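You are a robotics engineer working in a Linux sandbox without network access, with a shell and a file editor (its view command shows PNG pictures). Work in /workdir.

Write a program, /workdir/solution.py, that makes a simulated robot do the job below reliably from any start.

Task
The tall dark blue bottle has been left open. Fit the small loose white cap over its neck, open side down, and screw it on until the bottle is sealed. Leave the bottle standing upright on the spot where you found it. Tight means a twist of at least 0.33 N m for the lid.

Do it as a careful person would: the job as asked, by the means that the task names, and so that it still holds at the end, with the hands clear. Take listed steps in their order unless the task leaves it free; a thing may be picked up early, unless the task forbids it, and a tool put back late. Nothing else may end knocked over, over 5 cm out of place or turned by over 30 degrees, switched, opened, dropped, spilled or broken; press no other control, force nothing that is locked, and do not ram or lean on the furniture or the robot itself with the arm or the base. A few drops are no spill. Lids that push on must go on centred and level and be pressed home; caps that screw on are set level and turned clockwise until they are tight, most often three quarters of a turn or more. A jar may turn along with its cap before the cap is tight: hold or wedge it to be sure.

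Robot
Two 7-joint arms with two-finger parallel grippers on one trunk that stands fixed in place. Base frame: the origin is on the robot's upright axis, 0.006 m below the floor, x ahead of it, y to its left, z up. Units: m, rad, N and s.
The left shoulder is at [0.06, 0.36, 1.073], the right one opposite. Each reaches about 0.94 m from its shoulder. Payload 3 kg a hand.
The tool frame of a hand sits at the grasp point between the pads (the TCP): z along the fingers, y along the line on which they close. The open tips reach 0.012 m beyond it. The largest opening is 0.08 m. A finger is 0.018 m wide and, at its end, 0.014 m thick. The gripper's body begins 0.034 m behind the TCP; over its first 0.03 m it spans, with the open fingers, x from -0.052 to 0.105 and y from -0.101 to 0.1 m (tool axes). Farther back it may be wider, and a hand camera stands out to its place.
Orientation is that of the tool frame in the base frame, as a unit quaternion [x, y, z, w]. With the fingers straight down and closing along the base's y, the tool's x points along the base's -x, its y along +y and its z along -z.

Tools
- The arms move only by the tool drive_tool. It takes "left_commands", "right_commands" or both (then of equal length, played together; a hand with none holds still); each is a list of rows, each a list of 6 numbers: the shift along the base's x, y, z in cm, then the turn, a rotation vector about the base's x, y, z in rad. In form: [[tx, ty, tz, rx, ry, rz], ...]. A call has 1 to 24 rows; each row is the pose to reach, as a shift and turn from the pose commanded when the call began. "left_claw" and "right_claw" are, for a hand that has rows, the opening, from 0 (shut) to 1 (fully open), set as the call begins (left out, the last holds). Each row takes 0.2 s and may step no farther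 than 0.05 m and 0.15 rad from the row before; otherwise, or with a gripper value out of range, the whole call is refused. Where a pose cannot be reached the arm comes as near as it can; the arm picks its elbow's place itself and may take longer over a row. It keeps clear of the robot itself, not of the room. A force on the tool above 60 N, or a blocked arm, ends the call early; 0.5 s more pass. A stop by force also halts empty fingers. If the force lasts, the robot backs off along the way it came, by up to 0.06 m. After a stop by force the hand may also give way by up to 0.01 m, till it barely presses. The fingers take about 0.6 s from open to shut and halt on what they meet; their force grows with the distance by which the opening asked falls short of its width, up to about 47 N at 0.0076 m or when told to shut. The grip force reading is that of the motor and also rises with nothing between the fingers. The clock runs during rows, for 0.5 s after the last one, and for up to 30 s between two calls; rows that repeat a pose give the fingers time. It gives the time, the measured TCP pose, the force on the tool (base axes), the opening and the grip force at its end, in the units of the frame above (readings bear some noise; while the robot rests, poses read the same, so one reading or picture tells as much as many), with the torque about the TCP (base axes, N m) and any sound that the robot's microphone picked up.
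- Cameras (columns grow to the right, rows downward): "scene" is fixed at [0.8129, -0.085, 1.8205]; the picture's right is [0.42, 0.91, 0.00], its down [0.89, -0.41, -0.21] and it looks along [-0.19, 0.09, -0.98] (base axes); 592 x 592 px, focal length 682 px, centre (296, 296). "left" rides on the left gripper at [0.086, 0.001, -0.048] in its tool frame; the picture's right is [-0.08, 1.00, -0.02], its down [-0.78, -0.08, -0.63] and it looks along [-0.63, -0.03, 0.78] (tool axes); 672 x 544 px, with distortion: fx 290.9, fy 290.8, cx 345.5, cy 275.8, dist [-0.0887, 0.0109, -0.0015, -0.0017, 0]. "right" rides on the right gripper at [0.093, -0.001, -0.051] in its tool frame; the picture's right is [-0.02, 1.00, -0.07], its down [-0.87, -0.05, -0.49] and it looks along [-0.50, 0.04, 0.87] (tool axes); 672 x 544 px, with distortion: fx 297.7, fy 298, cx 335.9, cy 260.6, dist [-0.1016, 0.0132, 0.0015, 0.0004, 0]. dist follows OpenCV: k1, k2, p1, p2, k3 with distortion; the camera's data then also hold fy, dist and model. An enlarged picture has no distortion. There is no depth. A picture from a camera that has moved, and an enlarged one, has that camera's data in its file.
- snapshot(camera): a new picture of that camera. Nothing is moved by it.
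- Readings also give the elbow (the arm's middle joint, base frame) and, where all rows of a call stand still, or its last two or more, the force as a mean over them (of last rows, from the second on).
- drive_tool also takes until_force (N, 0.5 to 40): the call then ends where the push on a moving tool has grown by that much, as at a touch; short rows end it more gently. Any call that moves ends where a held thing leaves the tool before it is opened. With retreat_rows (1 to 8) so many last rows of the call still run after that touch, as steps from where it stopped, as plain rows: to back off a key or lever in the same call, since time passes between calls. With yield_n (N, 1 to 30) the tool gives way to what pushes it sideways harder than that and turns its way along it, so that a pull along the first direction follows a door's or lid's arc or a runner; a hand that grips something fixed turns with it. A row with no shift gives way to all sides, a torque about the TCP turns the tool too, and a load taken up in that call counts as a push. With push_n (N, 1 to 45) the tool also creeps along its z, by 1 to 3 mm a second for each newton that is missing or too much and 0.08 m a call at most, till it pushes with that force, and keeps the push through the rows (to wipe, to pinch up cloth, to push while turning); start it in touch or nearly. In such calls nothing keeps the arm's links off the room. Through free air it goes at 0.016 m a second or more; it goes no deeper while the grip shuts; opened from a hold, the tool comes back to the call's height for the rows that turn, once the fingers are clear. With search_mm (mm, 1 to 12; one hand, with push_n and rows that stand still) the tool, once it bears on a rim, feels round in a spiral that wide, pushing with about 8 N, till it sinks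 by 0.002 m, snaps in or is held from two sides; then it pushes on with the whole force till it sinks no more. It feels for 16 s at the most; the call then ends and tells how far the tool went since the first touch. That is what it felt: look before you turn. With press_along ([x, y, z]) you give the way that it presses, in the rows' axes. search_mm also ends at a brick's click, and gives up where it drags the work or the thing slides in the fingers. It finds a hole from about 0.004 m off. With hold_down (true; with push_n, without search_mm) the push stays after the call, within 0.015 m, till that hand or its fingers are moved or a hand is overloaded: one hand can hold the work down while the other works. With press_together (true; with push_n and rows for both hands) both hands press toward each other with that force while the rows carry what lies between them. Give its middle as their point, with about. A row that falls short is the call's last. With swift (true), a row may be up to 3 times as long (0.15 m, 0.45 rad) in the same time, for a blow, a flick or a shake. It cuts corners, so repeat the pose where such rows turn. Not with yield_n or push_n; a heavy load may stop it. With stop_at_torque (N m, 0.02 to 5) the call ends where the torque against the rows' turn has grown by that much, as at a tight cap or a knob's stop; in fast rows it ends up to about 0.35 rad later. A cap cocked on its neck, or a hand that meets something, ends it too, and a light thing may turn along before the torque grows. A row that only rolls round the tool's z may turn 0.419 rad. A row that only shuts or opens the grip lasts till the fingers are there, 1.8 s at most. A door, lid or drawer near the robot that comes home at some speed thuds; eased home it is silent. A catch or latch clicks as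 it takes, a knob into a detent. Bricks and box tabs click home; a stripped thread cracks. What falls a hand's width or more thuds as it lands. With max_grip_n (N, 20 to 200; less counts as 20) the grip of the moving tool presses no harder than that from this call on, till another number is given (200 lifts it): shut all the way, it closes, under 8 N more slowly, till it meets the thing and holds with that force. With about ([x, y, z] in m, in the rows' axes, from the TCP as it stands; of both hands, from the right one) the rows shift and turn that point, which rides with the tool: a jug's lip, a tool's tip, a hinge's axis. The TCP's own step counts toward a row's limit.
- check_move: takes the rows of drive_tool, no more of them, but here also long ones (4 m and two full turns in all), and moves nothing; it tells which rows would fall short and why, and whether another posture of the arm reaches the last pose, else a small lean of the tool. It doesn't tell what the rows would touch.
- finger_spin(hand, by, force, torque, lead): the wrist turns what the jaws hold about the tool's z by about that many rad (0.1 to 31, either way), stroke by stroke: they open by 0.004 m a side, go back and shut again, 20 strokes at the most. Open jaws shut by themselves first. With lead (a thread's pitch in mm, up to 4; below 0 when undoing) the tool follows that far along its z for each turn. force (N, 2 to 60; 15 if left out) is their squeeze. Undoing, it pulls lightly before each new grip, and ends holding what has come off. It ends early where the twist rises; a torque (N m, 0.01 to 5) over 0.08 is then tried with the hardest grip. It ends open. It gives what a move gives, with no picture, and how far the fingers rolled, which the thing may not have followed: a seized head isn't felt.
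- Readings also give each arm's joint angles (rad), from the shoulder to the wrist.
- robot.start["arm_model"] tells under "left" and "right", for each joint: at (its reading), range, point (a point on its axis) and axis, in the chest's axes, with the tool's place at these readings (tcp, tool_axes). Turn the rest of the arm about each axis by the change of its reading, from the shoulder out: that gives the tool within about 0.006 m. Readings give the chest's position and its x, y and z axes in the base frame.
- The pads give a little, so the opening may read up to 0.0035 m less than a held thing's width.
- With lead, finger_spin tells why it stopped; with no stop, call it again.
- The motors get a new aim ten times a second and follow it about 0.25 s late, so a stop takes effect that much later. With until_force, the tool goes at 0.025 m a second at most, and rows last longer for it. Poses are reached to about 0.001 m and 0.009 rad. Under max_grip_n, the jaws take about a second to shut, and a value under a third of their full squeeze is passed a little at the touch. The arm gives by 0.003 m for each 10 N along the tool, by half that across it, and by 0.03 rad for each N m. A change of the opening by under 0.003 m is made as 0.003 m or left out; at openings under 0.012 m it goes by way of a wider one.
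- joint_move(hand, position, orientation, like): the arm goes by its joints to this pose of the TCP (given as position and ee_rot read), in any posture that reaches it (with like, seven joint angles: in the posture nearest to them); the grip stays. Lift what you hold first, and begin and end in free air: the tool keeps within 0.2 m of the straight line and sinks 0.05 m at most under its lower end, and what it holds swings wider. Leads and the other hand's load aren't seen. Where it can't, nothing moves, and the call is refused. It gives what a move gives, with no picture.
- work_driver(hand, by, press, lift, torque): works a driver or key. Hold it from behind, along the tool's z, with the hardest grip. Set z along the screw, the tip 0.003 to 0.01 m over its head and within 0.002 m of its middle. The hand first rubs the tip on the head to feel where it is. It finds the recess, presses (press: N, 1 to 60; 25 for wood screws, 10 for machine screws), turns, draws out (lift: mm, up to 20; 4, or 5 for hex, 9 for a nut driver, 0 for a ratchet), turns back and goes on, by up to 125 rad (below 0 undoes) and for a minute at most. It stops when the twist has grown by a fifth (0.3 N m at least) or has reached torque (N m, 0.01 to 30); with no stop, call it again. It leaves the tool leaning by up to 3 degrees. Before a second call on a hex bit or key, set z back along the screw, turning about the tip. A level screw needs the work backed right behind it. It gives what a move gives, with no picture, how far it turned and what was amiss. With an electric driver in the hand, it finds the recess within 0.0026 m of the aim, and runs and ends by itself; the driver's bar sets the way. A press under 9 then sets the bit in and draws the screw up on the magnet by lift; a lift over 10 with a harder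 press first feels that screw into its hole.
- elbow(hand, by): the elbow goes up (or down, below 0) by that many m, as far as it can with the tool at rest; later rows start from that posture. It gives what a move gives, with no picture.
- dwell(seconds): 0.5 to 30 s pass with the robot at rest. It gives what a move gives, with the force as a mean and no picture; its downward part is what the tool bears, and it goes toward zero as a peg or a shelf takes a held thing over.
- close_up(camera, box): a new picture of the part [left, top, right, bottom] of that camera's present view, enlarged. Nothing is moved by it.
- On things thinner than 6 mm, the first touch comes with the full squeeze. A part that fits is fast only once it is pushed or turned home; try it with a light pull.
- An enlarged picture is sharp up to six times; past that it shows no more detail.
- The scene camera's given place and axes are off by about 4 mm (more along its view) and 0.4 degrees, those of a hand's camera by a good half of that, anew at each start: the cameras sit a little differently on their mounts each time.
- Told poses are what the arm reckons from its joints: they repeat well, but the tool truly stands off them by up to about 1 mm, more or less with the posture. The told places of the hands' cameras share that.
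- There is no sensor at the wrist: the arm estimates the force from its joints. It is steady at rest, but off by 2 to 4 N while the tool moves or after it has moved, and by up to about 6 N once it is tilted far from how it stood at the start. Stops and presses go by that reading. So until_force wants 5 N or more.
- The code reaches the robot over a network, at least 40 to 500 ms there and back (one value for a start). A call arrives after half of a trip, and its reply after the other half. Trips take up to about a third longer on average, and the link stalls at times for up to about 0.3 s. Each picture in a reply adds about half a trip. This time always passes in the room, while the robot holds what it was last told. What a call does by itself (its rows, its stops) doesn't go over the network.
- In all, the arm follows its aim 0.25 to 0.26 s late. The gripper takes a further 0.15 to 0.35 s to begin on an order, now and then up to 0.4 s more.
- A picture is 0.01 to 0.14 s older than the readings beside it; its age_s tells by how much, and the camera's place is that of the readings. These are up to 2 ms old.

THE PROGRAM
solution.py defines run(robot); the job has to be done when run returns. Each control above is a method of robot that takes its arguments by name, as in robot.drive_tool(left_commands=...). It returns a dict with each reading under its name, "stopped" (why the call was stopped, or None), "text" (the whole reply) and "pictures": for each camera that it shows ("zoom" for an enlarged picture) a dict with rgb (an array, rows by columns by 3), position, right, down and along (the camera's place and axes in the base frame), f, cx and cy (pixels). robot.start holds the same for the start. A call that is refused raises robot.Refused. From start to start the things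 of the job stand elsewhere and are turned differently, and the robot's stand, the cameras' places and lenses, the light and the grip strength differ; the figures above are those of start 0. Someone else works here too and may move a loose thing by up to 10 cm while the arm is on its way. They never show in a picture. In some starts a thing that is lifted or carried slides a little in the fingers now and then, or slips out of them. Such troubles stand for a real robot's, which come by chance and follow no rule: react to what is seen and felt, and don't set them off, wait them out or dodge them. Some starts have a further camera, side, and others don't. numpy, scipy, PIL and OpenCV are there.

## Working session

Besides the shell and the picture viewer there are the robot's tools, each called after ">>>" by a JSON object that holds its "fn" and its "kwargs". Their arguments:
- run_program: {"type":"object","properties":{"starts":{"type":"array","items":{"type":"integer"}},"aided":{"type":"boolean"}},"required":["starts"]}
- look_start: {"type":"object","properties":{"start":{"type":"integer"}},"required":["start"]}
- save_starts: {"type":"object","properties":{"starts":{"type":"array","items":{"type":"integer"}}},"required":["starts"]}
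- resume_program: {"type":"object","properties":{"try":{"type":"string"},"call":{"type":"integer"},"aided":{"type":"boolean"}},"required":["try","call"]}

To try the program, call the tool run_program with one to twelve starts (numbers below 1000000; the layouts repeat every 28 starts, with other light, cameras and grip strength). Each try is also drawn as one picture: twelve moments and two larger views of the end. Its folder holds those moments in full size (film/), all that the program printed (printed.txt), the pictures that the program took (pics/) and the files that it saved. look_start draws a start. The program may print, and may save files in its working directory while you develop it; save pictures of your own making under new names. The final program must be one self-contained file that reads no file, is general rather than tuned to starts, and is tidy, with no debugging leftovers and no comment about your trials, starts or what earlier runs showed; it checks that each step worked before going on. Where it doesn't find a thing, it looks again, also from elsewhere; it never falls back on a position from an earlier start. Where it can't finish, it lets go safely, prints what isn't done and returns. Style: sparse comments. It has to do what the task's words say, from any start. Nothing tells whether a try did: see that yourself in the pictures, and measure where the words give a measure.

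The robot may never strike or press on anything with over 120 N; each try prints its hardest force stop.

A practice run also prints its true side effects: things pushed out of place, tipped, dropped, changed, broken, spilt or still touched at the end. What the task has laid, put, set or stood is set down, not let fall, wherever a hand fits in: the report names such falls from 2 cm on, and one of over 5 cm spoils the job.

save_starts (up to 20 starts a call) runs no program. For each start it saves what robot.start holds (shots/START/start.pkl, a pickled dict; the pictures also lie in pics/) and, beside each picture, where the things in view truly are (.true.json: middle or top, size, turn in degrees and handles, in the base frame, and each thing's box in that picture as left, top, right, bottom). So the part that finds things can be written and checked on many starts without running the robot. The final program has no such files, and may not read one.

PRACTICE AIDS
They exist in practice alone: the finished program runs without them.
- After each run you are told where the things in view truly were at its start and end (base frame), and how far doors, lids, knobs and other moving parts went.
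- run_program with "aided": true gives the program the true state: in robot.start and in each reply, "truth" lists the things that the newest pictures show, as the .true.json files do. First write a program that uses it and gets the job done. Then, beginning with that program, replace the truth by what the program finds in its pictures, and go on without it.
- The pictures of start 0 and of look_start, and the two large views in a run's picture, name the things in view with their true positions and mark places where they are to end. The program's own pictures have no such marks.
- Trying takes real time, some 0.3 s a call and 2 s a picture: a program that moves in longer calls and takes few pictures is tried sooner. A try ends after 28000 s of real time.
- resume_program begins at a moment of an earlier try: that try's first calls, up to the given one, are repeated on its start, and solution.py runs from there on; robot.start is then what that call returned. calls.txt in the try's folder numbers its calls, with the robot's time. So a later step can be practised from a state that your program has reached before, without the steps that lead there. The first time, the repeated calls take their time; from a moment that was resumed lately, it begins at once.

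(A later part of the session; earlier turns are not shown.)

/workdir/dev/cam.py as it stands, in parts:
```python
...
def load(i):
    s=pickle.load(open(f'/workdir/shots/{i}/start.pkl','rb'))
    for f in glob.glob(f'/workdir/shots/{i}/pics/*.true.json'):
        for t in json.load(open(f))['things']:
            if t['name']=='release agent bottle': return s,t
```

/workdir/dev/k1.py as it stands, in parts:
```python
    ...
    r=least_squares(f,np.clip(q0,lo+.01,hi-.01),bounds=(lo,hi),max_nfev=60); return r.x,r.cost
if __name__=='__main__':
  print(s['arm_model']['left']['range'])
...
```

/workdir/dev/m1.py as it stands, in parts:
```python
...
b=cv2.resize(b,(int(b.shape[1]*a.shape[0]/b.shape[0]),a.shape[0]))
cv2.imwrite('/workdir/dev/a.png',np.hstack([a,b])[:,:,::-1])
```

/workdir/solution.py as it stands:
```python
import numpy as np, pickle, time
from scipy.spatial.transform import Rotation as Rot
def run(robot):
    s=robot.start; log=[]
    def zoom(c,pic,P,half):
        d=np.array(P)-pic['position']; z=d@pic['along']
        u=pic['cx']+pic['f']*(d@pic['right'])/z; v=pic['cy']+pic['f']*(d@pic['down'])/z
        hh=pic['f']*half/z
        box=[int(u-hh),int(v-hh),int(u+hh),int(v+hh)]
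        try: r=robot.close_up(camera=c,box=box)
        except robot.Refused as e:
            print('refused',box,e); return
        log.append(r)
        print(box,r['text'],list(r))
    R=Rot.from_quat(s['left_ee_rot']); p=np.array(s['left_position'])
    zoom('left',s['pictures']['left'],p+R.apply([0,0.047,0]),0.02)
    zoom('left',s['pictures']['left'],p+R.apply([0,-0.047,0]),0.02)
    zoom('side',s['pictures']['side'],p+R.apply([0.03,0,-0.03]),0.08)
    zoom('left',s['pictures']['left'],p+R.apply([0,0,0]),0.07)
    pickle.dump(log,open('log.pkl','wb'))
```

```bash
cd /workdir/dev; cat > p_vision.py <<'E'
"""Screws the loose white cap onto the dark blue bottle and leaves the bottle where it stood."""
import cv2
import numpy as np
from scipy import ndimage
from scipy.optimize import least_squares
from scipy.spatial.transform import Rotation

UP = np.array([0.0, 0.0, 1.0])
HANDS = ("left", "right")

# Nominal shapes; places, heights and the exact sizes are measured.
BENCH_GUESS = 0.745
BOTTLE_PROFILE = np.array([  # height, radius
    [0.0, 0.033], [0.004, 0.035], [0.188, 0.035], [0.194, 0.034], [0.200, 0.0311],
    [0.222, 0.0175], [0.227, 0.0156], [0.248, 0.0156]])
BOTTLE_H, BOTTLE_R, NECK_R = 0.248, 0.035, 0.0156
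LABEL_BAND = (0.058, 0.180)
COLLAR_Z, COLLAR_R = 0.232, 0.0187
CAP_H, CAP_R = 0.017, 0.018
PAD_CORNER = np.array([0.009, 0.0095, -0.005])  # tool axes; y counts from the pad's face


def unit(v):
    v = np.asarray(v, float)
    return v / np.maximum(np.linalg.norm(v, axis=-1, keepdims=True), 1e-12)


def heading(yaw):
    yaw = np.asarray(yaw, float)
    return np.stack([np.cos(yaw), np.sin(yaw), np.zeros_like(yaw)], -1)


def bearing(v):
    return np.arctan2(v[..., 1], v[..., 0])


def apart(a, b):
    return np.linalg.norm((np.asarray(a) - b)[..., :2], axis=-1)


def turn(vector):
    return Rotation.from_rotvec(vector).as_matrix()


def turn_between(a, b):
    return Rotation.from_matrix(b @ a.T).as_rotvec()


class View:
    """A picture with its camera; shift corrects the camera's place, in its own axes."""

    def __init__(self, picture, shift=(0, 0, 0), gain=1.0):
        self.rgb = (np.asarray(picture["rgb"]) * np.asarray(gain)).astype(np.float32)
        u, _, vt = np.linalg.svd(np.array([picture[k] for k in ("right", "down", "along")], float))
        self.axes = u @ vt
        self.place = np.asarray(picture["position"], float) + np.asarray(shift) @ self.axes
        self.focal = np.array([picture["f"], picture.get("fy", picture["f"])], float)
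        self.centre = np.array([picture["cx"], picture["cy"]], float) - 0.5
        self.dist = np.asarray(picture.get("dist", np.zeros(5)), float)
        self.size = np.array(self.rgb.shape[1::-1])

    def distort(self, n):
        k1, k2, p1, p2, k3 = self.dist
        x, y = n[..., 0], n[..., 1]
        rr = np.minimum(x * x + y * y, 3.0)
        g = 1 + rr * (k1 + rr * (k2 + rr * k3))
        return np.stack([x * g + 2 * p1 * x * y + p2 * (rr + 2 * x * x),
                         y * g + 2 * p2 * x * y + p1 * (rr + 2 * y * y)], -1)

    def project(self, points):
        q = (np.asarray(points) - self.place) @ self.axes.T
        n = np.clip(q[..., :2] / np.maximum(q[..., 2:], 1e-6), -5, 5)
        return self.distort(n) * self.focal + self.centre

    def on_plane(self, pixels, z):
        seen = (np.asarray(pixels, float) - self.centre) / self.focal
        n = seen.copy()
        for _ in range(20):
            n += seen - self.distort(n)
        rays = np.concatenate([n, np.ones_like(n[..., :1])], -1) @ self.axes
        return self.place + rays * (z - self.place[2]) / np.minimum(rays[..., 2:], -1e-3)

    def shows(self, pixels, margin=1):
        return np.all((pixels >= margin) & (pixels <= self.size - 1 - margin), axis=-1)

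    def channels(self, blur=0.7):
        return np.moveaxis(cv2.GaussianBlur(self.rgb, (0, 0), blur), 2, 0)

    def indigo(self):
        r, g, b = self.channels()
        return np.clip((b - g - np.abs(r - g)) / (np.maximum(b, g) + 10) / 0.35, -0.3, 1)

    def green(self):
        r, g, b = self.channels(1.0)
        return ((g - r) / (g + 10) > 0.25) & (b < 1.45 * g)

    def white(self):
        return self.channels(0.5).min(0)


def sample(image, pixels):
    flat = pixels.reshape(-1, 2)
    values = ndimage.map_coordinates(image.astype(np.float32), flat.T[::-1], order=1, mode="nearest")
    return values.reshape(pixels.shape[:-1])


def find_edges(view, image, points, outward, reach):
    """Finds where image falls most steeply within reach (m) of each point, going outward."""
    pixels = view.project(points)
    sight = unit(points - view.place)
    along = unit(np.cross(sight, outward))
    tangent = unit(view.project(points + 1e-4 * along) - pixels)
    normal = np.stack([tangent[:, 1], -tangent[:, 0]], -1)
    scale = np.sum((view.project(points + 1e-4 * np.cross(along, sight)) - pixels) * normal, -1) / 1e-4
    normal *= np.where(scale < 0, -1, 1)[:, None]
    span = np.clip(np.abs(scale) * reach, 2.5, 70)
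    steps = np.arange(-np.ceil(span.max()) - 2, np.ceil(span.max()) + 2.1, 0.5)
    lines = pixels[:, None] + steps[:, None] * normal[:, None]
    fall = -ndimage.gaussian_filter1d(sample(image, lines), 1.6, axis=1, order=1) * 7
    usable = (np.abs(steps) <= span[:, None]) & view.shows(lines, 2)
    best = np.argmax(np.where(usable, fall * (1 - 0.3 * (steps / span[:, None]) ** 2), -1e9), 1)
    best = np.clip(best, 1, len(steps) - 2)
    rows = np.arange(len(points))
    before, peak, after = (fall[rows, best + k] for k in (-1, 0, 1))
    offset = steps[best] + 0.25 * np.clip((after - before) / np.maximum(2 * peak - before - after, 1e-9), -1, 1)
    real = usable[rows, best] & (peak >= before) & (peak >= after) & view.shows(pixels, 2)
    return pixels + offset[:, None] * normal, normal, np.where(real, peak, 0)


def fit_outlines(cues, guess, spread, reaches):
    """Fits parameters so that outlines lie on picture edges.

    A cue is (view, image, least fall, outline); outline(parameters, camera place) gives points and the
    outward normals of the planes of sight through them. Returns the parameters and each cue's matched share.
    """
    guess, spread = np.asarray(guess, float), np.asarray(spread, float)
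    z = np.zeros(len(guess))

    def misses(z):
        return [np.sum((view.project(outline(guess + z * spread, view.place)[0]) - at) * normal, -1)[fall > least]
                for (view, _, least, outline), (at, normal, fall) in zip(cues, edges)]

    def cost(z):
        e = np.concatenate(misses(z)) / soft
        return np.r_[np.sign(e) * np.sqrt(np.log1p(e * e)), z]

    for reach in reaches:
        edges = [find_edges(view, image, *outline(guess + z * spread, view.place), reach)
                 for view, image, _, outline in cues]
        for _ in range(2):
            soft = max(0.7, np.median(np.abs(np.concatenate(misses(z) + [[0]]))))
            z = least_squares(cost, z, diff_step=None, max_nfev=12, method="trf").x
    shares = [np.sum(np.abs(e) < 1.5) / len(edge[0]) for e, edge in zip(misses(z), edges)]
    return guess + z * spread, np.array(shares)


def line_normals(points, direction, outward, eye):
    n = unit(np.cross(points - eye, direction))
    return n * np.sign(np.sum(n * outward, -1, keepdims=True))


def calibrate(picture, tcp, axes, opening):
    """Finds a hand camera's true place and its colour cast from the fingers that it shows."""
    view = View(picture)
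    points, directions, outward, whites = [], [], [], []
    for side in (-1, 1):
        corner = (PAD_CORNER + [0, opening / 2, 0]) * [1, side, 1]
        for way in ([0, 0, 1], [-1, 0, 0]):
            for length in np.linspace(0.003, 0.014, 14):
                points.append(corner + length * np.array(way))
                directions.append(way)
                outward.append([0, -side, 0])
        whites += [corner + [0, side * 0.0025, length] for length in np.linspace(0.003, 0.013, 10)]
        whites += [corner + [-length, side * 0.003, -0.005] for length in np.linspace(0.004, 0.014, 10)]
    points, whites = (tcp + np.array(p) @ axes.T for p in (points, whites))
    normals = line_normals(points, np.array(directions) @ axes.T, np.array(outward) @ axes.T, view.place)
    cue = (view, view.channels(0.5).mean(0), 25, lambda shift, eye: (points - shift @ view.axes, normals))
    shift, share = fit_outlines([cue], np.zeros(3), [0.004] * 3, (0.007, 0.003, 0.001))
    pixels = view.project(whites - shift @ view.axes)
    colours = np.stack([sample(c, pixels) for c in view.channels(1.0)], -1) + 1
    unclipped = colours.max(1) < 250
    colours = colours[unclipped] if unclipped.sum() >= 5 else colours
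    gain = np.median(colours.mean(1, keepdims=True) / colours, 0)
    return shift, gain, share[0]


def arc(radius, height, angles, eye, outward):
    """Points of a level circle round the z axis, with the normals of their planes of sight."""
    points = radius * heading(angles) + height * UP
    way = outward[0] * heading(angles) + outward[1] * UP
    return points, line_normals(points, heading(angles + np.pi / 2), way, eye)


def flanks(heights, radii, slopes, eye):
    """Both silhouette lines of a body of revolution round the z axis."""
    half = np.arccos(np.clip((radii + slopes * (eye[2] - heights)) / np.hypot(*eye[:2]), -1, 1))
    ways = [heading(bearing(eye) + side * half) for side in (-1, 1)]
    return (np.vstack([radii[:, None] * w + heights[:, None] * UP for w in ways]),
            unit(np.vstack([w - slopes[:, None] * UP for w in ways])))


def placed(shape):
    """Makes an outline from a shape; its parameters are place (3), lean (2) and relative size."""
    def outline(x, eye):
        axes = turn([x[3], x[4], 0])
        points, normals = (np.vstack(p) for p in zip(*shape((eye - x[:3]) @ axes / x[5])))
        return x[:3] + x[5] * points @ axes.T, normals @ axes.T
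    return outline


def bottle_shape(eye):
    heights = np.r_[np.linspace(0.007, LABEL_BAND[0], 14), np.linspace(LABEL_BAND[1], 0.19, 5),
                    np.linspace(0.203, 0.218, 4), np.linspace(0.238, 0.246, 4)]
    radii = np.interp(heights, *BOTTLE_PROFILE.T)
    slopes = (np.interp(heights + 1e-3, *BOTTLE_PROFILE.T) - radii) / 1e-3
    fan = bearing(eye) + np.linspace(-1.2, 1.2, 14)
    return [flanks(heights, radii, slopes, eye),
            arc(0.034, 0.001, fan, eye, (0, -1)),
            arc(NECK_R, BOTTLE_H, fan[::2] + (np.pi if eye[2] > BOTTLE_H else 0), eye, (0, 1))]


def cap_shape(eye):
    """The cap's silhouette, round its middle."""
    near = CAP_H / 2 * np.sign(eye[2])
    half = np.arccos(min(CAP_R / np.hypot(*eye[:2]), 0.9))
    face_seen = abs(eye[2]) > CAP_H / 2
    front = bearing(eye) + np.linspace(-half, half, 24)[1:-1]
    back = bearing(eye) + np.linspace(half, 2 * np.pi - half, 24)[1:-1]
    return [arc(CAP_R, -near, front, eye, (0.1, -np.sign(near))),
            arc(CAP_R, near, back if face_seen else front, eye, (0.1 * face_seen, np.sign(near))),
            flanks(np.linspace(-0.3, 0.3, 3) * CAP_H, np.full(3, CAP_R), np.zeros(3), eye)]


def spot_bottle(views, bench_z, near=None):
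    """The foot point at which the views best show a slim, upright, dark blue body."""
    x, y = np.meshgrid(np.arange(0.2, 1.15, 0.008), np.arange(-1.0, 1.0, 0.008))
    feet = np.stack([x.ravel(), y.ravel(), np.full(x.size, bench_z)], -1)
    feet = feet[apart(feet, 0) > 0.45 if near is None else apart(feet, near) < 0.16]
    axis = feet[:, None] + np.array([0.008, 0.025, 0.042, 0.058, 0.18, 0.195, 0.21])[:, None] * UP
    score = np.zeros(len(feet))
    for view in views:
        blue = np.clip(view.indigo() * 2 - 0.6, 0, 1)
        aside = 1.5 * BOTTLE_R * unit(np.cross(feet - view.place, UP))[:, None]
        inner, left, right = (sample(blue, p) * view.shows(p)
                              for p in map(view.project, (axis, axis + aside, axis - aside)))
        score += np.maximum(np.mean(inner - 0.6 * (left + right), 1), 0)
    return feet[np.argmax(score)], score.max()


def spot_caps(view, bench_z):
    """Middles of pale blobs of the cap's size that lie on green, each with a weight."""
    green, white = view.green(), view.white()
    pale = ~green & (view.indigo() < 0.45) & (white > 45)
    count, labels, boxes, middles = cv2.connectedComponentsWithStats(
        cv2.morphologyEx(pale.astype(np.uint8), cv2.MORPH_OPEN, np.ones((3, 3), np.uint8)))
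    found = []
    for k in range(1, count):
        if not 20 < boxes[k, 4] < 40000:
            continue
        middle = view.on_plane(middles[k], bench_z + CAP_H / 2)
        if not 0.4 < apart(middle, 0) < 1.3:
            continue
        rim = view.project(placed(cap_shape)(np.r_[middle, 0, 0, 1], view.place)[0])
        ratio = boxes[k, 4] / max(cv2.contourArea(cv2.convexHull(rim.astype(np.float32))), 1)
        around = middles[k] + 1.35 * (rim - middles[k]) + 2 * unit(rim - middles[k])
        on_green = np.mean(sample(green, around))
        bright = np.percentile(white[labels == k], 80) / (np.median(sample(white, around)) + 10)
        if 0.45 < ratio < 1.9 and on_green > 0.55 and bright > 1.8:
            found.append((middle, on_green * min(ratio, 1.2 / ratio, 1)))
    return found
E
cat > t1.py <<'E'
from cam import load, Rot
from p_vision import *
import time
S=[];E=[]
for i in list(range(39))+[41]:
    s,t=load(i); V={}; t0=time.time(); sh=[]
    for c,p in s['pictures'].items():
        if c in HANDS:
            R=Rot.from_quat(s[c+'_ee_rot']).as_matrix()
            shift,gain,share=calibrate(p,np.array(s[c+'_position']),R,s[c+'_opening'])
            V[c]=View(p,shift,gain); S.append(np.r_[shift@V[c].axes@R,shift]*1000); sh.append(share)
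        else: V[c]=View(p)
    b=np.r_[t['centre'][:2],t['foot_top_z'][0]]
    foot,sc=spot_bottle(V.values(),BENCH_GUESS)
    x,shs=fit_outlines([(V[c],V[c].indigo(),0.4,placed(bottle_shape)) for c in HANDS],np.r_[foot,0,0,1],[.02,.02,.02,1e-4,1e-4,.002],(0.025,0.012,0.005,0.003))
    caps={c:spot_caps(v,x[2]) for c,v in V.items()}
    P=np.array([m for c in caps.values() for m,w in c])
    E.append((x[:3]-b)*1000)
    print(i,np.round(sh,2),((foot-b)*1000).round(),round(sc,2),((x[:3]-b)*1000).round(1),shs.round(2),[[round(float(w),1) for m,w in c] for c in caps.values()],(P.std(0)*1000).round(1)[:2],round(time.time()-t0,1))
S=np.array(S); print(S.mean(0),S.std(0),np.abs(S).max(0)); print(np.mean(E,0),np.std(E,0))
E
python3 t1.py
```

```text
0 [0.84 1.  ] [-14.  15.  -6.] 2.98 [ 3.4  1.3 -1.2] [0.77 0.47] [[1.0], [1.0], [1.0]] [5.1 2.2] 0.8
1 [0.98 0.95] [ -2. -23.  -8.] 2.48 [ 2.5  1.9 -2.8] [0.48 0.85] [[1.0], [1.0], [1.0]] [0.7 2.1] 0.6
2 [0.88 0.98] [-15.  11.   1.] 3.74 [ 0.1 -0.1  0.8] [0.49 0.44] [[1.0], [1.0], [1.0], [0.8]] [2.1 0.8] 0.8
3 [0.93 0.93] [-28.   5.   8.] 2.14 [ 0.7 -0.7 -1. ] [0.77 0.68] [[], [1.0], [1.0]] [0.2 1.2] 0.7
4 [0.98 0.98] [-33.  -2.  -4.] 2.56 [ 2.7 -1.5 -1.8] [0.67 0.71] [[0.9], [0.9], [0.9]] [1.6 4.3] 0.7
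5 [0.98 0.95] [-26. -11.  -4.] 2.28 [-2.5 -2.4  2.4] [0.32 0.51] [[0.9], [1.0], [1.0]] [1.4 2.7] 0.7
6 [0.89 0.95] [-24.  18.   7.] 2.41 [ 0.9 -2.   0.2] [0.57 0.41] [[1.0], [1.0], [0.9]] [5.1 2.8] 0.7
7 [0.96 1.  ] [-20.  -3.   2.] 3.0 [ 3.5 -1.7  1.7] [0.48 0.47] [[0.8], [0.9], [1.0]] [3.4 3.9] 0.6
8 [0.93 0.96] [ 9. 18.  6.] 2.96 [ 2.  -2.4  0.9] [0.41 0.43] [[1.0], [1.0], [1.0]] [1.9 1.6] 0.7
9 [0.98 0.98] [-19.  -5.  -3.] 3.82 [ 2.9 -0.7 -0.9] [0.63 0.49] [[0.9], [1.0], [0.8], [0.5]] [4.2 3.7] 0.8
10 [0.95 0.91] [-18.   2.   1.] 3.42 [ 1.5  2.2 -3.1] [0.35 0.83] [[1.0], [1.0], [0.9], [0.8]] [2.1 2.9] 0.7
11 [0.93 0.98] [-24.  -4.  -3.] 2.09 [0.2 0.  1.9] [0.51 0.32] [[1.0], [0.9], [1.0]] [3.4 2.1] 0.7
12 [0.98 0.93] [-14.   9.   1.] 2.97 [-1.   1.8  1.3] [0.41 0.55] [[0.8, 0.3], [1.0], [0.9], [0.7]] [30.4 11.4] 0.8
13 [0.95 1.  ] [-24. -15.   3.] 2.4 [-0.8  1.8  8.8] [0.29 0.39] [[1.0], [0.9], [0.5]] [1.1 7.8] 0.7
14 [1. 1.] [-6. 15. -1.] 2.71 [ 2.1 -1.8  2.1] [0.79 0.44] [[1.0], [1.0], [1.0]] [3.9 0.7] 0.7
15 [0.96 0.98] [-24. -10.   5.] 2.43 [ 1.1 -0.4  3.1] [0.56 0.39] [[1.0], [1.0], [1.0]] [1.9 1.5] 0.7
16 [0.91 1.  ] [-26.  -1.   5.] 2.62 [1.  0.3 0.6] [0.73 0.76] [[1.0], [0.8], [0.9]] [0.8 3.6] 0.7
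17 [0.96 0.98] [22. -3.  5.] 1.84 [ 5.   3.5 -0.8] [0.33 0.37] [[1.0], [1.0], [0.9]] [2.6 1.2] 0.6
18 [0.96 0.95] [-3. 20.  4.] 2.41 [-0.9  0.8  3.8] [0.56 0.64] [[1.0], [1.0], [1.0]] [1.1 1.5] 0.7
19 [0.96 0.73] [-22.  12.  -3.] 2.04 [-0.9  1.3  2.5] [0.68 0.33] [[1.0], [0.9], [1.0]] [0.7 2. ] 0.6
20 [0.91 0.96] [  2. -19.   1.] 2.29 [10.6  4.4 -1.7] [0.13 0.6 ] [[1.0], [1.0], [1.0], [0.8]] [1.6 1.5] 0.9
21 [1.   0.98] [-21.  11.  -4.] 2.28 [2.6 2.8 2.4] [0.31 0.52] [[0.9, 0.3], [0.9], [1.0]] [65.7 53.7] 0.6
22 [0.91 0.98] [-4. 21.  4.] 2.39 [ 0.5 -4.7  4.2] [0.23 0.35] [[1.0], [1.0], [1.0]] [1.2 0.5] 0.8
23 [0.96 0.98] [  9. -15.   0.] 2.7 [ 2.7  2.2 -2.8] [0.84 0.23] [[1.0], [1.0], [1.0]] [4.1 2.8] 0.7
24 [0.98 0.98] [-22.  -9.   5.] 2.57 [ 5.9  1.4 -1.6] [0.2  0.64] [[1.0], [1.0], [0.9]] [2.6 4. ] 0.7
25 [0.96 1.  ] [-17.  -8.   9.] 2.97 [ 0.3  1.3 -0.1] [0.33 0.61] [[1.0], [0.9], [1.0]] [2.  2.1] 0.7
26 [0.98 0.98] [-35.   9.  -6.] 1.96 [ 1.4  0.8 -1.9] [0.73 0.48] [[1.0], [1.0], [1.0]] [1.5 4.3] 0.7
27 [0.98 0.98] [-28.   3.  -2.] 2.39 [ 2.4 -1.2 -0.4] [0.59 0.68] [[0.9], [1.0], [0.9]] [0.7 1.6] 0.7
28 [1.   0.98] [-14.   7.  -6.] 4.0 [ 0.8 -1.1  1.4] [0.85 0.49] [[1.0], [1.0], [1.0], [1.0]] [1.3 2.4] 0.9
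29 [0.8 1. ] [-2. 17. -8.] 2.58 [ 2.3 -0.3 -0.9] [0.59 0.72] [[1.0], [0.8], [0.9]] [3.1 2.7] 0.6
30 [0.95 0.98] [-31.  11.   1.] 2.81 [ 1.9  0.1 -0.9] [0.52 0.37] [[1.0], [1.0], [0.9]] [0.1 1.9] 0.8
31 [0.95 0.96] [-28.   5.   8.] 2.28 [ 0.3 -0.6 -1.3] [0.37 0.61] [[1.0], [1.0], [0.9]] [1.1 1.1] 0.7
32 [0.98 0.89] [ -1. -18.  -4.] 2.75 [ 0.5 -0.4  0.7] [0.75 0.68] [[0.9], [1.0], [1.0]] [4.4 0.7] 0.6
33 [0.95 1.  ] [-18.  21.  -4.] 2.17 [-0.1 -2.6  1.1] [0.71 0.17] [[1.0], [1.0], [1.0]] [2.  2.1] 0.6
34 [0.95 0.98] [-24.  18.   7.] 2.46 [-28.5  10.6  13.5] [0.21 0.07] [[1.0], [1.0], [1.0]] [5. 5.] 0.7
35 [0.93 0.95] [-12.  29.   2.] 2.49 [3.8 2.8 3.1] [0.28 0.45] [[1.0], [1.0], [1.0]] [2.7 1.8] 0.7
36 [1.   0.98] [ 1. 18.  6.] 2.57 [ 0.1 -6.3 -2.1] [0.57 0.17] [[1.0], [1.0], [1.0]] [4.7 1.7] 0.7
37 [0.89 0.98] [-3. 11. -3.] 3.16 [-0.1 -2.5  2.6] [0.33 0.47] [[], [1.0], [1.0], [0.8]] [2.1 1.8] 0.8
38 [0.96 0.95] [ -2. -14.   1.] 3.39 [ 3.5 -0.8 -2.1] [0.92 0.35] [[1.0], [1.0], [1.0], []] [1.9 2.8] 0.8
41 [0.98 0.98] [24. -7.  3.] 2.16 [ 4.9 -2.1 -0.5] [0.35 0.59] [[0.9, 0.3], [1.0], [0.9]] [121.    6.9] 0.7
[-0.5324 -0.1629 -1.2831 -0.1404  1.1253 -0.7796] [1.9624 1.5657 2.6535 1.5538 1.6421 2.8802] [7.9268 3.7427 7.8969 3.7646 5.5219 7.7483]
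[0.9802 0.1095 0.7815] [5.2367 2.7199 3.0918]
```

```bash
cd /workdir/dev; python3 - <<'E'
s=open('p_vision.py').read()
s=s.replace("    return feet[np.argmax(score)], score.max()","    peak = (score >= 0.93 * score.max()) & (apart(feet, feet[np.argmax(score)]) < 0.07)\n    return feet[peak].mean(0), score.max()")
s=s.replace("[0.009, 0.0095, -0.005]","[0.009, 0.0097, -0.0035]")
open('p_vision.py','w').write(s)
E
cat > p_motion.py <<'E'


def pointing_down(yaw, lean=0.0):
    """Tool axes with the fingers down, tipped by lean toward yaw, and the camera on the other side."""
    x, z = -heading(yaw), -UP
    y = np.cross(z, x)
    return turn(-lean * y) @ np.column_stack([x, y, z])


def pointing_level(yaw):
    """Tool axes with the fingers level and the camera on top."""
    z = heading(yaw)
    return np.column_stack([UP, np.cross(z, UP), z])


class Setback(Exception):
    """A step that did not work."""


class Rig:
    """The robot, with its latest readings and its calibrated cameras."""

    def __init__(self, robot):
        self.robot = robot
        self.now = robot.start
        self.lenses = {}

    def call(self, control, **arguments):
        self.now = getattr(self.robot, control)(**arguments)
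        return self.now

    def place(self, hand):
        return np.array(self.now[hand + "_position"], float)

    def axes(self, hand):
        return Rotation.from_quat(self.now[hand + "_ee_rot"]).as_matrix()

    def opening(self, hand):
        return self.now[hand + "_opening"]

    def force(self, hand):
        return np.array(self.now[hand + "_ft_force"], float)

    def view(self, camera, picture):
        if camera in HANDS and camera not in self.lenses:
            shift, gain, share = calibrate(picture, self.place(camera), self.axes(camera), self.opening(camera))
            if share > 0.6:
                self.lenses[camera] = shift, gain
        return View(picture, *self.lenses.get(camera, ()))

    def look(self, camera):
        return self.view(camera, self.robot.snapshot(camera=camera)["pictures"][camera])

    def drive(self, hand, rows, claw=None, **options):
        if claw is not None:
            options[hand + "_claw"] = float(np.clip(claw / 0.08, 0, 1))
        rows = (np.asarray(rows, float) * [100, 100, 100, 1, 1, 1]).tolist()
        return self.call("drive_tool", **{hand + "_commands": rows}, **options)["stopped"]

    def move(self, hand, place, axes=None, speed=0.15, spin=0.45, **options):
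        """Goes straight to a pose with eased ends; returns why it stopped early, if it did."""
        while True:
            roll = np.zeros(3) if axes is None else turn_between(self.axes(hand), axes)
            way = np.r_[place - self.place(hand), roll]
            steps = max(np.linalg.norm(way[:3]) / speed, np.linalg.norm(roll) / spin) / 0.2
            legs = int(steps / 21) + 1
            pace = np.r_[0.5, np.ones(int(steps / legs)), 0.5, 0]
            stopped = self.drive(hand, np.cumsum(pace)[:, None] / pace.sum() * way / legs, **options)
            if stopped or legs == 1:
                return stopped

    def grip(self, hand, opening, force=200):
        self.drive(hand, np.zeros((6, 6)), claw=opening, max_grip_n=force)
        return self.opening(hand)
E
cat > p_debug.py <<'E'


_run = run
def run(robot):
    import pickle, traceback, time
    np.set_printoptions(precision=4, suppress=True, linewidth=200)
    class Spy:
        Refused = robot.Refused
        start = robot.start
        last = robot.start
        shots = []
        n = 0
        def __getattr__(self, name):
            def f(**kw):
                Spy.n += 1
                hands = [h for h in HANDS if h + "_commands" in kw or kw.get("hand") == h]
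                args = {k: (np.round(v, 3).tolist() if not isinstance(v, (str, bool)) else v) for k, v in kw.items() if not k.endswith("_commands") and k != 'hand'}
                try:
                    r = getattr(robot, name)(**kw)
                except robot.Refused as e:
                    print(f"  #{Spy.n} {name} REFUSED {e}"); raise
                if name == "snapshot":
                    p = dict(r["pictures"][kw["camera"]]); p["rgb"] = cv2.imencode(".png", p["rgb"])[1]
                    Spy.shots.append(dict(n=Spy.n, cam=kw["camera"], pic=p, now={k: v for k, v in Spy.last.items() if k != "pictures"}, truth=r.get("truth"), who=[x.name for x in traceback.extract_stack()[-6:-1]]))
                    tr = [(t["centre"], t["yaw"], t["tilt"]) for t in r.get("truth") or [] if t["name"] == "release agent bottle"]
                    print(f"  #{Spy.n} snap {kw['camera']} {tr or ''}")
                elif "time_s" in r:
                    Spy.last = r
                    extra = [l for l in r["text"].split("\n") if not l.startswith(("time_s", "left_", "right_", "chest", "left joints allow", "right joints allow"))]
                    print(f"  #{Spy.n} t={r['time_s']} {name} {args or ''}", *[f"{h[0].upper()} {r[h+'_position']} F{r[h+'_ft_force']} T{r[h+'_wrist_torque']} o={r[h+'_opening']} g={r[h+'_finger_force']} q={np.round(r[h+'_joint angles'],2).tolist()}".replace(", ", ",") for h in hands or HANDS], extra or "")
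                else:
                    print(f"  #{Spy.n} {name}", r["text"])
                return r
            return f
    try:
        _run(Spy())
    finally:
        pickle.dump((robot.start, Spy.shots), open("shots.pkl", "wb"))
        print("cpu", round(time.process_time(), 1))
E
cat > x1.py <<'E'


def run(robot):
    g = Rig(robot)
    V = {c: g.view(c, p) for c, p in robot.start["pictures"].items()}
    foot, sc = spot_bottle(V.values(), BENCH_GUESS)
    def fit_b(views, foot, sp):
        x, sh = fit_outlines([(v, v.indigo(), 0.4, placed(bottle_shape)) for v in views], np.r_[foot, 0, 0, 1], sp, (0.025, 0.012, 0.005, 0.003)); print('bottle', x, sh); return x[:3]
    def fit_c(views, c, sp):
        x, sh = fit_outlines([(v, np.log(v.white() + 30), 0.3, placed(cap_shape)) for v in views], np.r_[c, 0, 0, 1], sp, (0.008, 0.004, 0.002)); print('cap', x, sh); return x[:3]
    foot = fit_b([V[h] for h in HANDS], foot, [.02, .02, .02, 1e-4, 1e-4, .002])
    z = foot[2]
    cap = spot_caps(V['right'], z)[0][0]
    H, C = 'left', 'right'
    sh = {'left': np.array([0.06, 0.36, 0]), 'right': np.array([0.06, -0.36, 0])}
    az = bearing(foot - sh[H]); yaw = az - 0.3
    g.move(H, sh[H] + 0.48 * heading(az) + 1.17 * UP)
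    g.call('joint_move', hand=H, position=(sh[H] + 0.58 * heading(az) + 1.15 * UP).tolist(), orientation=Rotation.from_matrix(pointing_level(yaw)).as_quat().tolist(), like=[-0.9, 0.8, 1.2, 2.2, 2.4, 0.7, -0.4])
    g.look(H)
    g.move(H, foot - 0.13 * heading(yaw) + 0.25 * UP, pointing_level(yaw))
    a = g.look(H)
    g.move(H, foot - 0.09 * heading(yaw) + 0.10 * UP, pointing_level(yaw))
    b = g.look(H)
    fit_b([a], foot, [.02, .02, .003, 1e-4, 1e-4, .002])
    fit_b([b], foot, [.02, .02, .003, 1e-4, 1e-4, .002])
    foot = fit_b([a, b], foot, [.02, .02, .003, 1e-4, 1e-4, .002])
    g.move(H, foot - 0.06 * heading(yaw) + 0.10 * UP, pointing_level(yaw))
    fit_b([g.look(H)], foot, [.02, .02, .001, 1e-4, 1e-4, .002])
    home = foot - 0.004 * heading(yaw) + 0.10 * UP
    g.move(H, home, pointing_level(yaw), speed=0.04)
    g.look(H)
    g.grip(H, 0, 30)
    g.look(H)
    g.move(H, home + 0.006 * UP, speed=0.03)
    g.call('dwell', seconds=0.5)
    W = np.array([0.66, 0.10, z]); yw = bearing(W - sh[H]) - 0.5
    g.move(H, W - 0.004 * heading(yw) + (home[2] - z + 0.006) * UP, pointing_level(yw), speed=0.05)
    g.move(H, g.place(H) - 0.009 * UP, speed=0.006, until_force=6)
    g.look(C)
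    g.grip(H, 0.08); g.grip(H, 0)
    cy = bearing(cap - sh[C])
    g.move(C, cap + 0.33 * UP, pointing_down(cy))
    vs = [g.look(C)]
    cy += 0.6
    g.move(C, cap + 0.1 * UP, pointing_down(cy))
    vs.append(g.look(C))
    cap = spot_caps(vs[-1], z)[0][0]
    g.move(C, cap + 0.04 * UP, pointing_down(cy))
    vs.append(g.look(C))
    cap = fit_c(vs[1:], cap, [.01, .01, .005, 1e-4, 1e-4, .03])
    g.move(C, cap + 0.007 * UP, pointing_down(cy), speed=0.04, claw=0.06)
    g.look(C)
    g.grip(C, 0, 25)
    g.look(C)
    g.move(C, cap + 0.29 * UP, speed=0.1)
    g.look(C)
    cy = bearing(W - sh[C])
    neck = g.place(H) + 0.004 * heading(yw); neck[2] = z + BOTTLE_H
    g.move(C, neck + 0.05 * UP, pointing_down(cy), speed=0.1)
    g.look(C); g.look('scene')
    g.move(C, neck + 0.028 * UP, pointing_down(cy), speed=0.05)
    g.look(C); g.look(H)
E
cat p_vision.py p_motion.py x1.py p_debug.py > ../solution.py
```

```text
(no output)
```

>>> {"fn": "run_program", "kwargs": {"starts": [4], "aided": true}}

```text
start 4: the program ran to its end; ended at 56 s after 38 calls; force stops 0; side effects: thinner bottle is still touched; thinner bottle/cap is still touched; picture: runs/005_start4/film.png
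truly, at the start (base frame, m): release agent bottle middle [0.801, 0.058, 0.873], turned 47.0 degrees
truly, at the end (base frame, m): release agent bottle middle [0.659, 0.105, 0.873], turned 33.0 degrees
ve_tool {'until_force': 6} L [0.6577,0.1038,0.8486] F[2.2,-1.5,-5.0] T[-0.04,0.1,-0.1] o=0.069 g=29.5 q=[-0.64,1.01,0.87,2.05,2.11,0.83,-0.15] ["stopped in row 10 (left hand): the force on the tool changed by as much as was asked; the commanded pose now lies on the row's line, as far along as the tool got"]
  #18 snap right [([0.659, 0.104, 0.873], 33.0, 0)]
  #19 t=30.8 drive_tool {'max_grip_n': 200, 'left_claw': 1.0} L [0.6575,0.1041,0.8488] F[1.8,-0.9,0.7] T[0.05,0.2,-0.1] o=0.0801 g=0.1 q=[-0.64,1.01,0.87,2.05,2.11,0.83,-0.15] 
  #20 t=33.0 drive_tool {'max_grip_n': 200, 'left_claw': 0.0} L [0.6578,0.1046,0.8488] F[2.6,-1.6,-0.2] T[-0.05,0.2,-0.1] o=0.0687 g=59.9 q=[-0.64,1.01,0.87,2.05,2.11,0.83,-0.15] 
  #21 t=35.9 drive_tool  R [0.6919,-0.0809,1.0846] F[-0.8,-1.3,0.9] T[0.16,0.08,0.09] o=0.0801 g=0.1 q=[0.22,0.46,0.25,1.41,-0.12,1.28,0.06] 
  #22 snap right [([0.659, 0.105, 0.873], 33.0, 0)]
  #23 t=38.7 drive_tool  R [0.6926,-0.0805,0.854] F[0.1,0.5,0.7] T[0.13,-0.06,-0.06] o=0.0801 g=0.1 q=[0.17,0.72,0.29,1.61,-0.26,0.84,-0.45] 
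  #24 snap right [([0.659, 0.105, 0.873], 33.0, 0)]
  #25 t=40.3 drive_tool  R [0.6918,-0.0799,0.7954] F[-0.3,-1.2,0.3] T[0.1,-0.2,-0.01] o=0.0801 g=0.0 q=[0.19,0.83,0.26,1.6,-0.28,0.74,-0.44] 
  #26 snap right [([0.659, 0.105, 0.873], 33.0, 0)]
cap [ 0.6915 -0.08    0.7549 -0.      0.      1.0448] [0.78 0.72]
  #27 t=42.8 drive_tool {'right_claw': 0.75} R [0.6917,-0.08,0.7612] F[0.3,-0.2,1.9] T[-0.12,0.13,0.26] o=0.06 g=0.0 q=[0.21,0.9,0.24,1.57,-0.29,0.72,-0.43] 
  #28 snap right [([0.659, 0.105, 0.873], 33.0, 0)]
  #29 t=46.2 drive_tool {'max_grip_n': 25, 'right_claw': 0.0} R [0.6918,-0.0799,0.7614] F[0.2,-0.2,1.8] T[-0.12,0.1,0.24] o=0.0366 g=21.7 q=[0.21,0.9,0.24,1.57,-0.29,0.72,-0.43] 
  #30 snap right [([0.659, 0.105, 0.873], 33.0, 0)]
  #31 t=50.4 drive_tool  R [0.6909,-0.0799,1.0448] F[0.6,0.7,-0.1] T[-0.14,0.17,-0.03] o=0.0366 g=20.9 q=[0.15,0.49,0.34,1.48,-0.17,1.2,-0.5] 
  #32 snap right [([0.659, 0.105, 0.873], 33.0, 0)]
  #33 t=53.7 drive_tool  R [0.6607,0.1017,1.0445] F[0.7,-1.2,0.1] T[0.08,0.11,-0.21] o=0.0366 g=20.8 q=[0.49,0.77,0.29,1.02,-0.21,1.38,0.09] 
  #34 snap right [([0.659, 0.105, 0.873], 33.0, 0)]
  #35 snap scene [([0.659, 0.105, 0.873], 33.0, 0)]
  #36 t=55.7 drive_tool  R [0.6602,0.1006,1.022] F[-1.0,-0.8,2.0] T[0.04,-0.02,0.1] o=0.0366 g=20.7 q=[0.48,0.77,0.29,1.08,-0.21,1.32,0.09] 
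  #37 snap right [([0.659, 0.105, 0.873], 33.0, 0)]
  #38 snap left [([0.659, 0.105, 0.873], 33.0, 0)]
cpu 2.8
```

```bash
cd /workdir; head -22 runs/005_start4/printed.txt | cut -c1-330; cat > dev/shots.py <<'E'
import pickle, glob, cv2, numpy as np, sys
def rundir(r):
    return sorted(glob.glob(f'/workdir/runs/{int(r):03d}_*'))[0]
def shots(r):
    start,S=pickle.load(open(rundir(r)+'/shots.pkl','rb'))
    for s in S: s['pic']['rgb']=cv2.imdecode(s['pic']['rgb'],1)
    return start,S
def tile(ims,cols,w,out='/workdir/dev/a.png'):
    h=int(w*ims[0].shape[0]/ims[0].shape[1])
    ims=[cv2.resize(np.ascontiguousarray(i),(w,h),interpolation=cv2.INTER_AREA) for i in ims]
    ims+=[np.zeros_like(ims[0])]*(-len(ims)%cols)
    cv2.imwrite(out,np.vstack([np.hstack(ims[k:k+cols]) for k in range(0,len(ims),cols)])[:,:,::-1])
if __name__=='__main__':
    _,S=shots(sys.argv[1]); ns=[int(a) for a in sys.argv[4:]]
    ims=[cv2.putText(s['pic']['rgb'].copy(),f"{s['n']} {s['cam']}",(5,28),0,1,(255,255,0),2) for s in S if not ns or s['n'] in ns]
    tile(ims,int(sys.argv[2]),int(sys.argv[3]))
E
python3 dev/shots.py 5 4 450
```

```text
bottle [ 0.8033  0.0564  0.7461 -0.     -0.      0.9944] [0.6933 0.7333]
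  #1 t=2.0 drive_tool  L [0.504,0.1777,1.1697] F[-0.5,-0.2,-0.5] T[0.11,-0.04,-0.11] o=0.0801 g=0.1 q=[0.2,-0.26,0.17,2.1,0.04,1.3,0.35] 
  #2 t=6.5 joint_move {'position': [0.597, 0.141, 1.15], 'orientation': [0.666, -0.238, 0.666, 0.238], 'like': [-0.9, 0.8, 1.2, 2.2, 2.4, 0.7, -0.4]} L [0.5972,0.1409,1.1502] F[3.2,-1.6,-1.0] T[-0.13,0.06,-0.33] o=0.0801 g=0.0 q=[-1.54,0.56,1.93,2.35,2.68,0.49,-0.13] 
  #3 snap left [([0.801, 0.058, 0.873], 47.0, 0)]
  #4 t=9.1 drive_tool  L [0.7025,0.1384,0.9956] F[2.9,-0.4,-1.3] T[-0.18,0.09,-0.38] o=0.0801 g=0.0 q=[-0.8,0.74,1.11,2.09,2.48,0.69,-0.16] 
  #5 snap left [([0.801, 0.058, 0.873], 47.0, 0)]
  #6 t=11.5 drive_tool  L [0.7335,0.114,0.846] F[1.2,-2.0,-1.0] T[-0.18,0.11,-0.07] o=0.0801 g=0.1 q=[-0.55,1.09,0.85,1.85,2.36,0.79,-0.27] 
  #7 snap left [([0.801, 0.058, 0.873], 47.0, 0)]
bottle [ 0.8027  0.0536  0.7479 -0.      0.      1.0003] [0.8133]
bottle [ 0.8025  0.0545  0.7491 -0.      0.      1.0002] [0.7067]
bottle [ 0.8026  0.0538  0.7483 -0.      0.      0.9997] [0.8133 0.68  ]
  #8 t=13.7 drive_tool  L [0.756,0.0916,0.8488] F[2.0,-0.1,-1.4] T[-0.16,0.12,-0.35] o=0.0801 g=0.1 q=[-0.47,1.12,0.85,1.74,2.37,0.75,-0.26] 
  #9 snap left [([0.801, 0.058, 0.873], 47.0, 0)]
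bottle [ 0.8019  0.0553  0.749  -0.      0.      1.0006] [0.6933]
  #10 t=16.7 drive_tool  L [0.7998,0.057,0.8484] F[2.1,-0.1,-3.2] T[-0.28,0.0,-0.47] o=0.0801 g=0.0 q=[-0.32,1.2,0.82,1.5,2.37,0.68,-0.22] 
  #11 snap left [([0.801, 0.058, 0.873], 46.0, 0)]
  #12 t=19.3 drive_tool {'max_grip_n': 30, 'left_claw': 0.0} L [0.7999,0.0572,0.8485] F[2.3,0.2,-2.9] T[-0.34,0.01,-0.47] o=0.069 g=29.9 q=[-0.32,1.2,0.82,1.5,2.37,0.68,-0.21] 
  #13 snap left [([0.801, 0.058, 0.873], 46.0, 0)]
  #14 t=20.7 drive_tool  L [0.7993,0.0558,0.8527] F[2.7,-1.6,-6.8] T[-0.18,0.11,-0.39] o=0.069 g=29.9 q=[-0.32,1.2,0.83,1.5,2.38,0.67,-0.22] 
  #15 t=21.8 dwell {'seconds': 0.5} L [0.7995,0.0558,0.853] F[2.7,-1.5,-6.7] T[-0.2,0.1,-0.4] o=0.069 g=29.8 q=[-0.32,1.2,0.83,1.5,2.38,0.67,-0.22] R [0.5121,-0.2235,1.2101] F[-0.1,0.1,1.3] T[0.08,-0.08,-0.1] o=0.0801 g=0.1 q=[0.1,-0.28,0.17,2.02,0.05,1.4,0.25] 
  #16 t=25.8 drive_tool  L [0.6575,0.1035,0.8553] F[2.8,0.5,-6.0] T[-0.03,0.15,-0.39] o=0.069 g=29.6 q=[-0.64,0.99,0.89,2.06,2.12,0.82,-0.15] 
  #17 t=28.4 drive_tool {'until_force': 6} L [0.6577,0.1038,0.8486] F[2.2,-1.5,-5.0] T[-0.04,0.1,-0.1] o=0.069 g=29.5 q=[-0.64,1.01,0.87,2.05,2.11,0.83,-0.15] ["stopped in row 10 (left hand): the force on the tool changed by as much as was asked; the commanded pose now lies on the row's line, as far along as the tool got"]
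```

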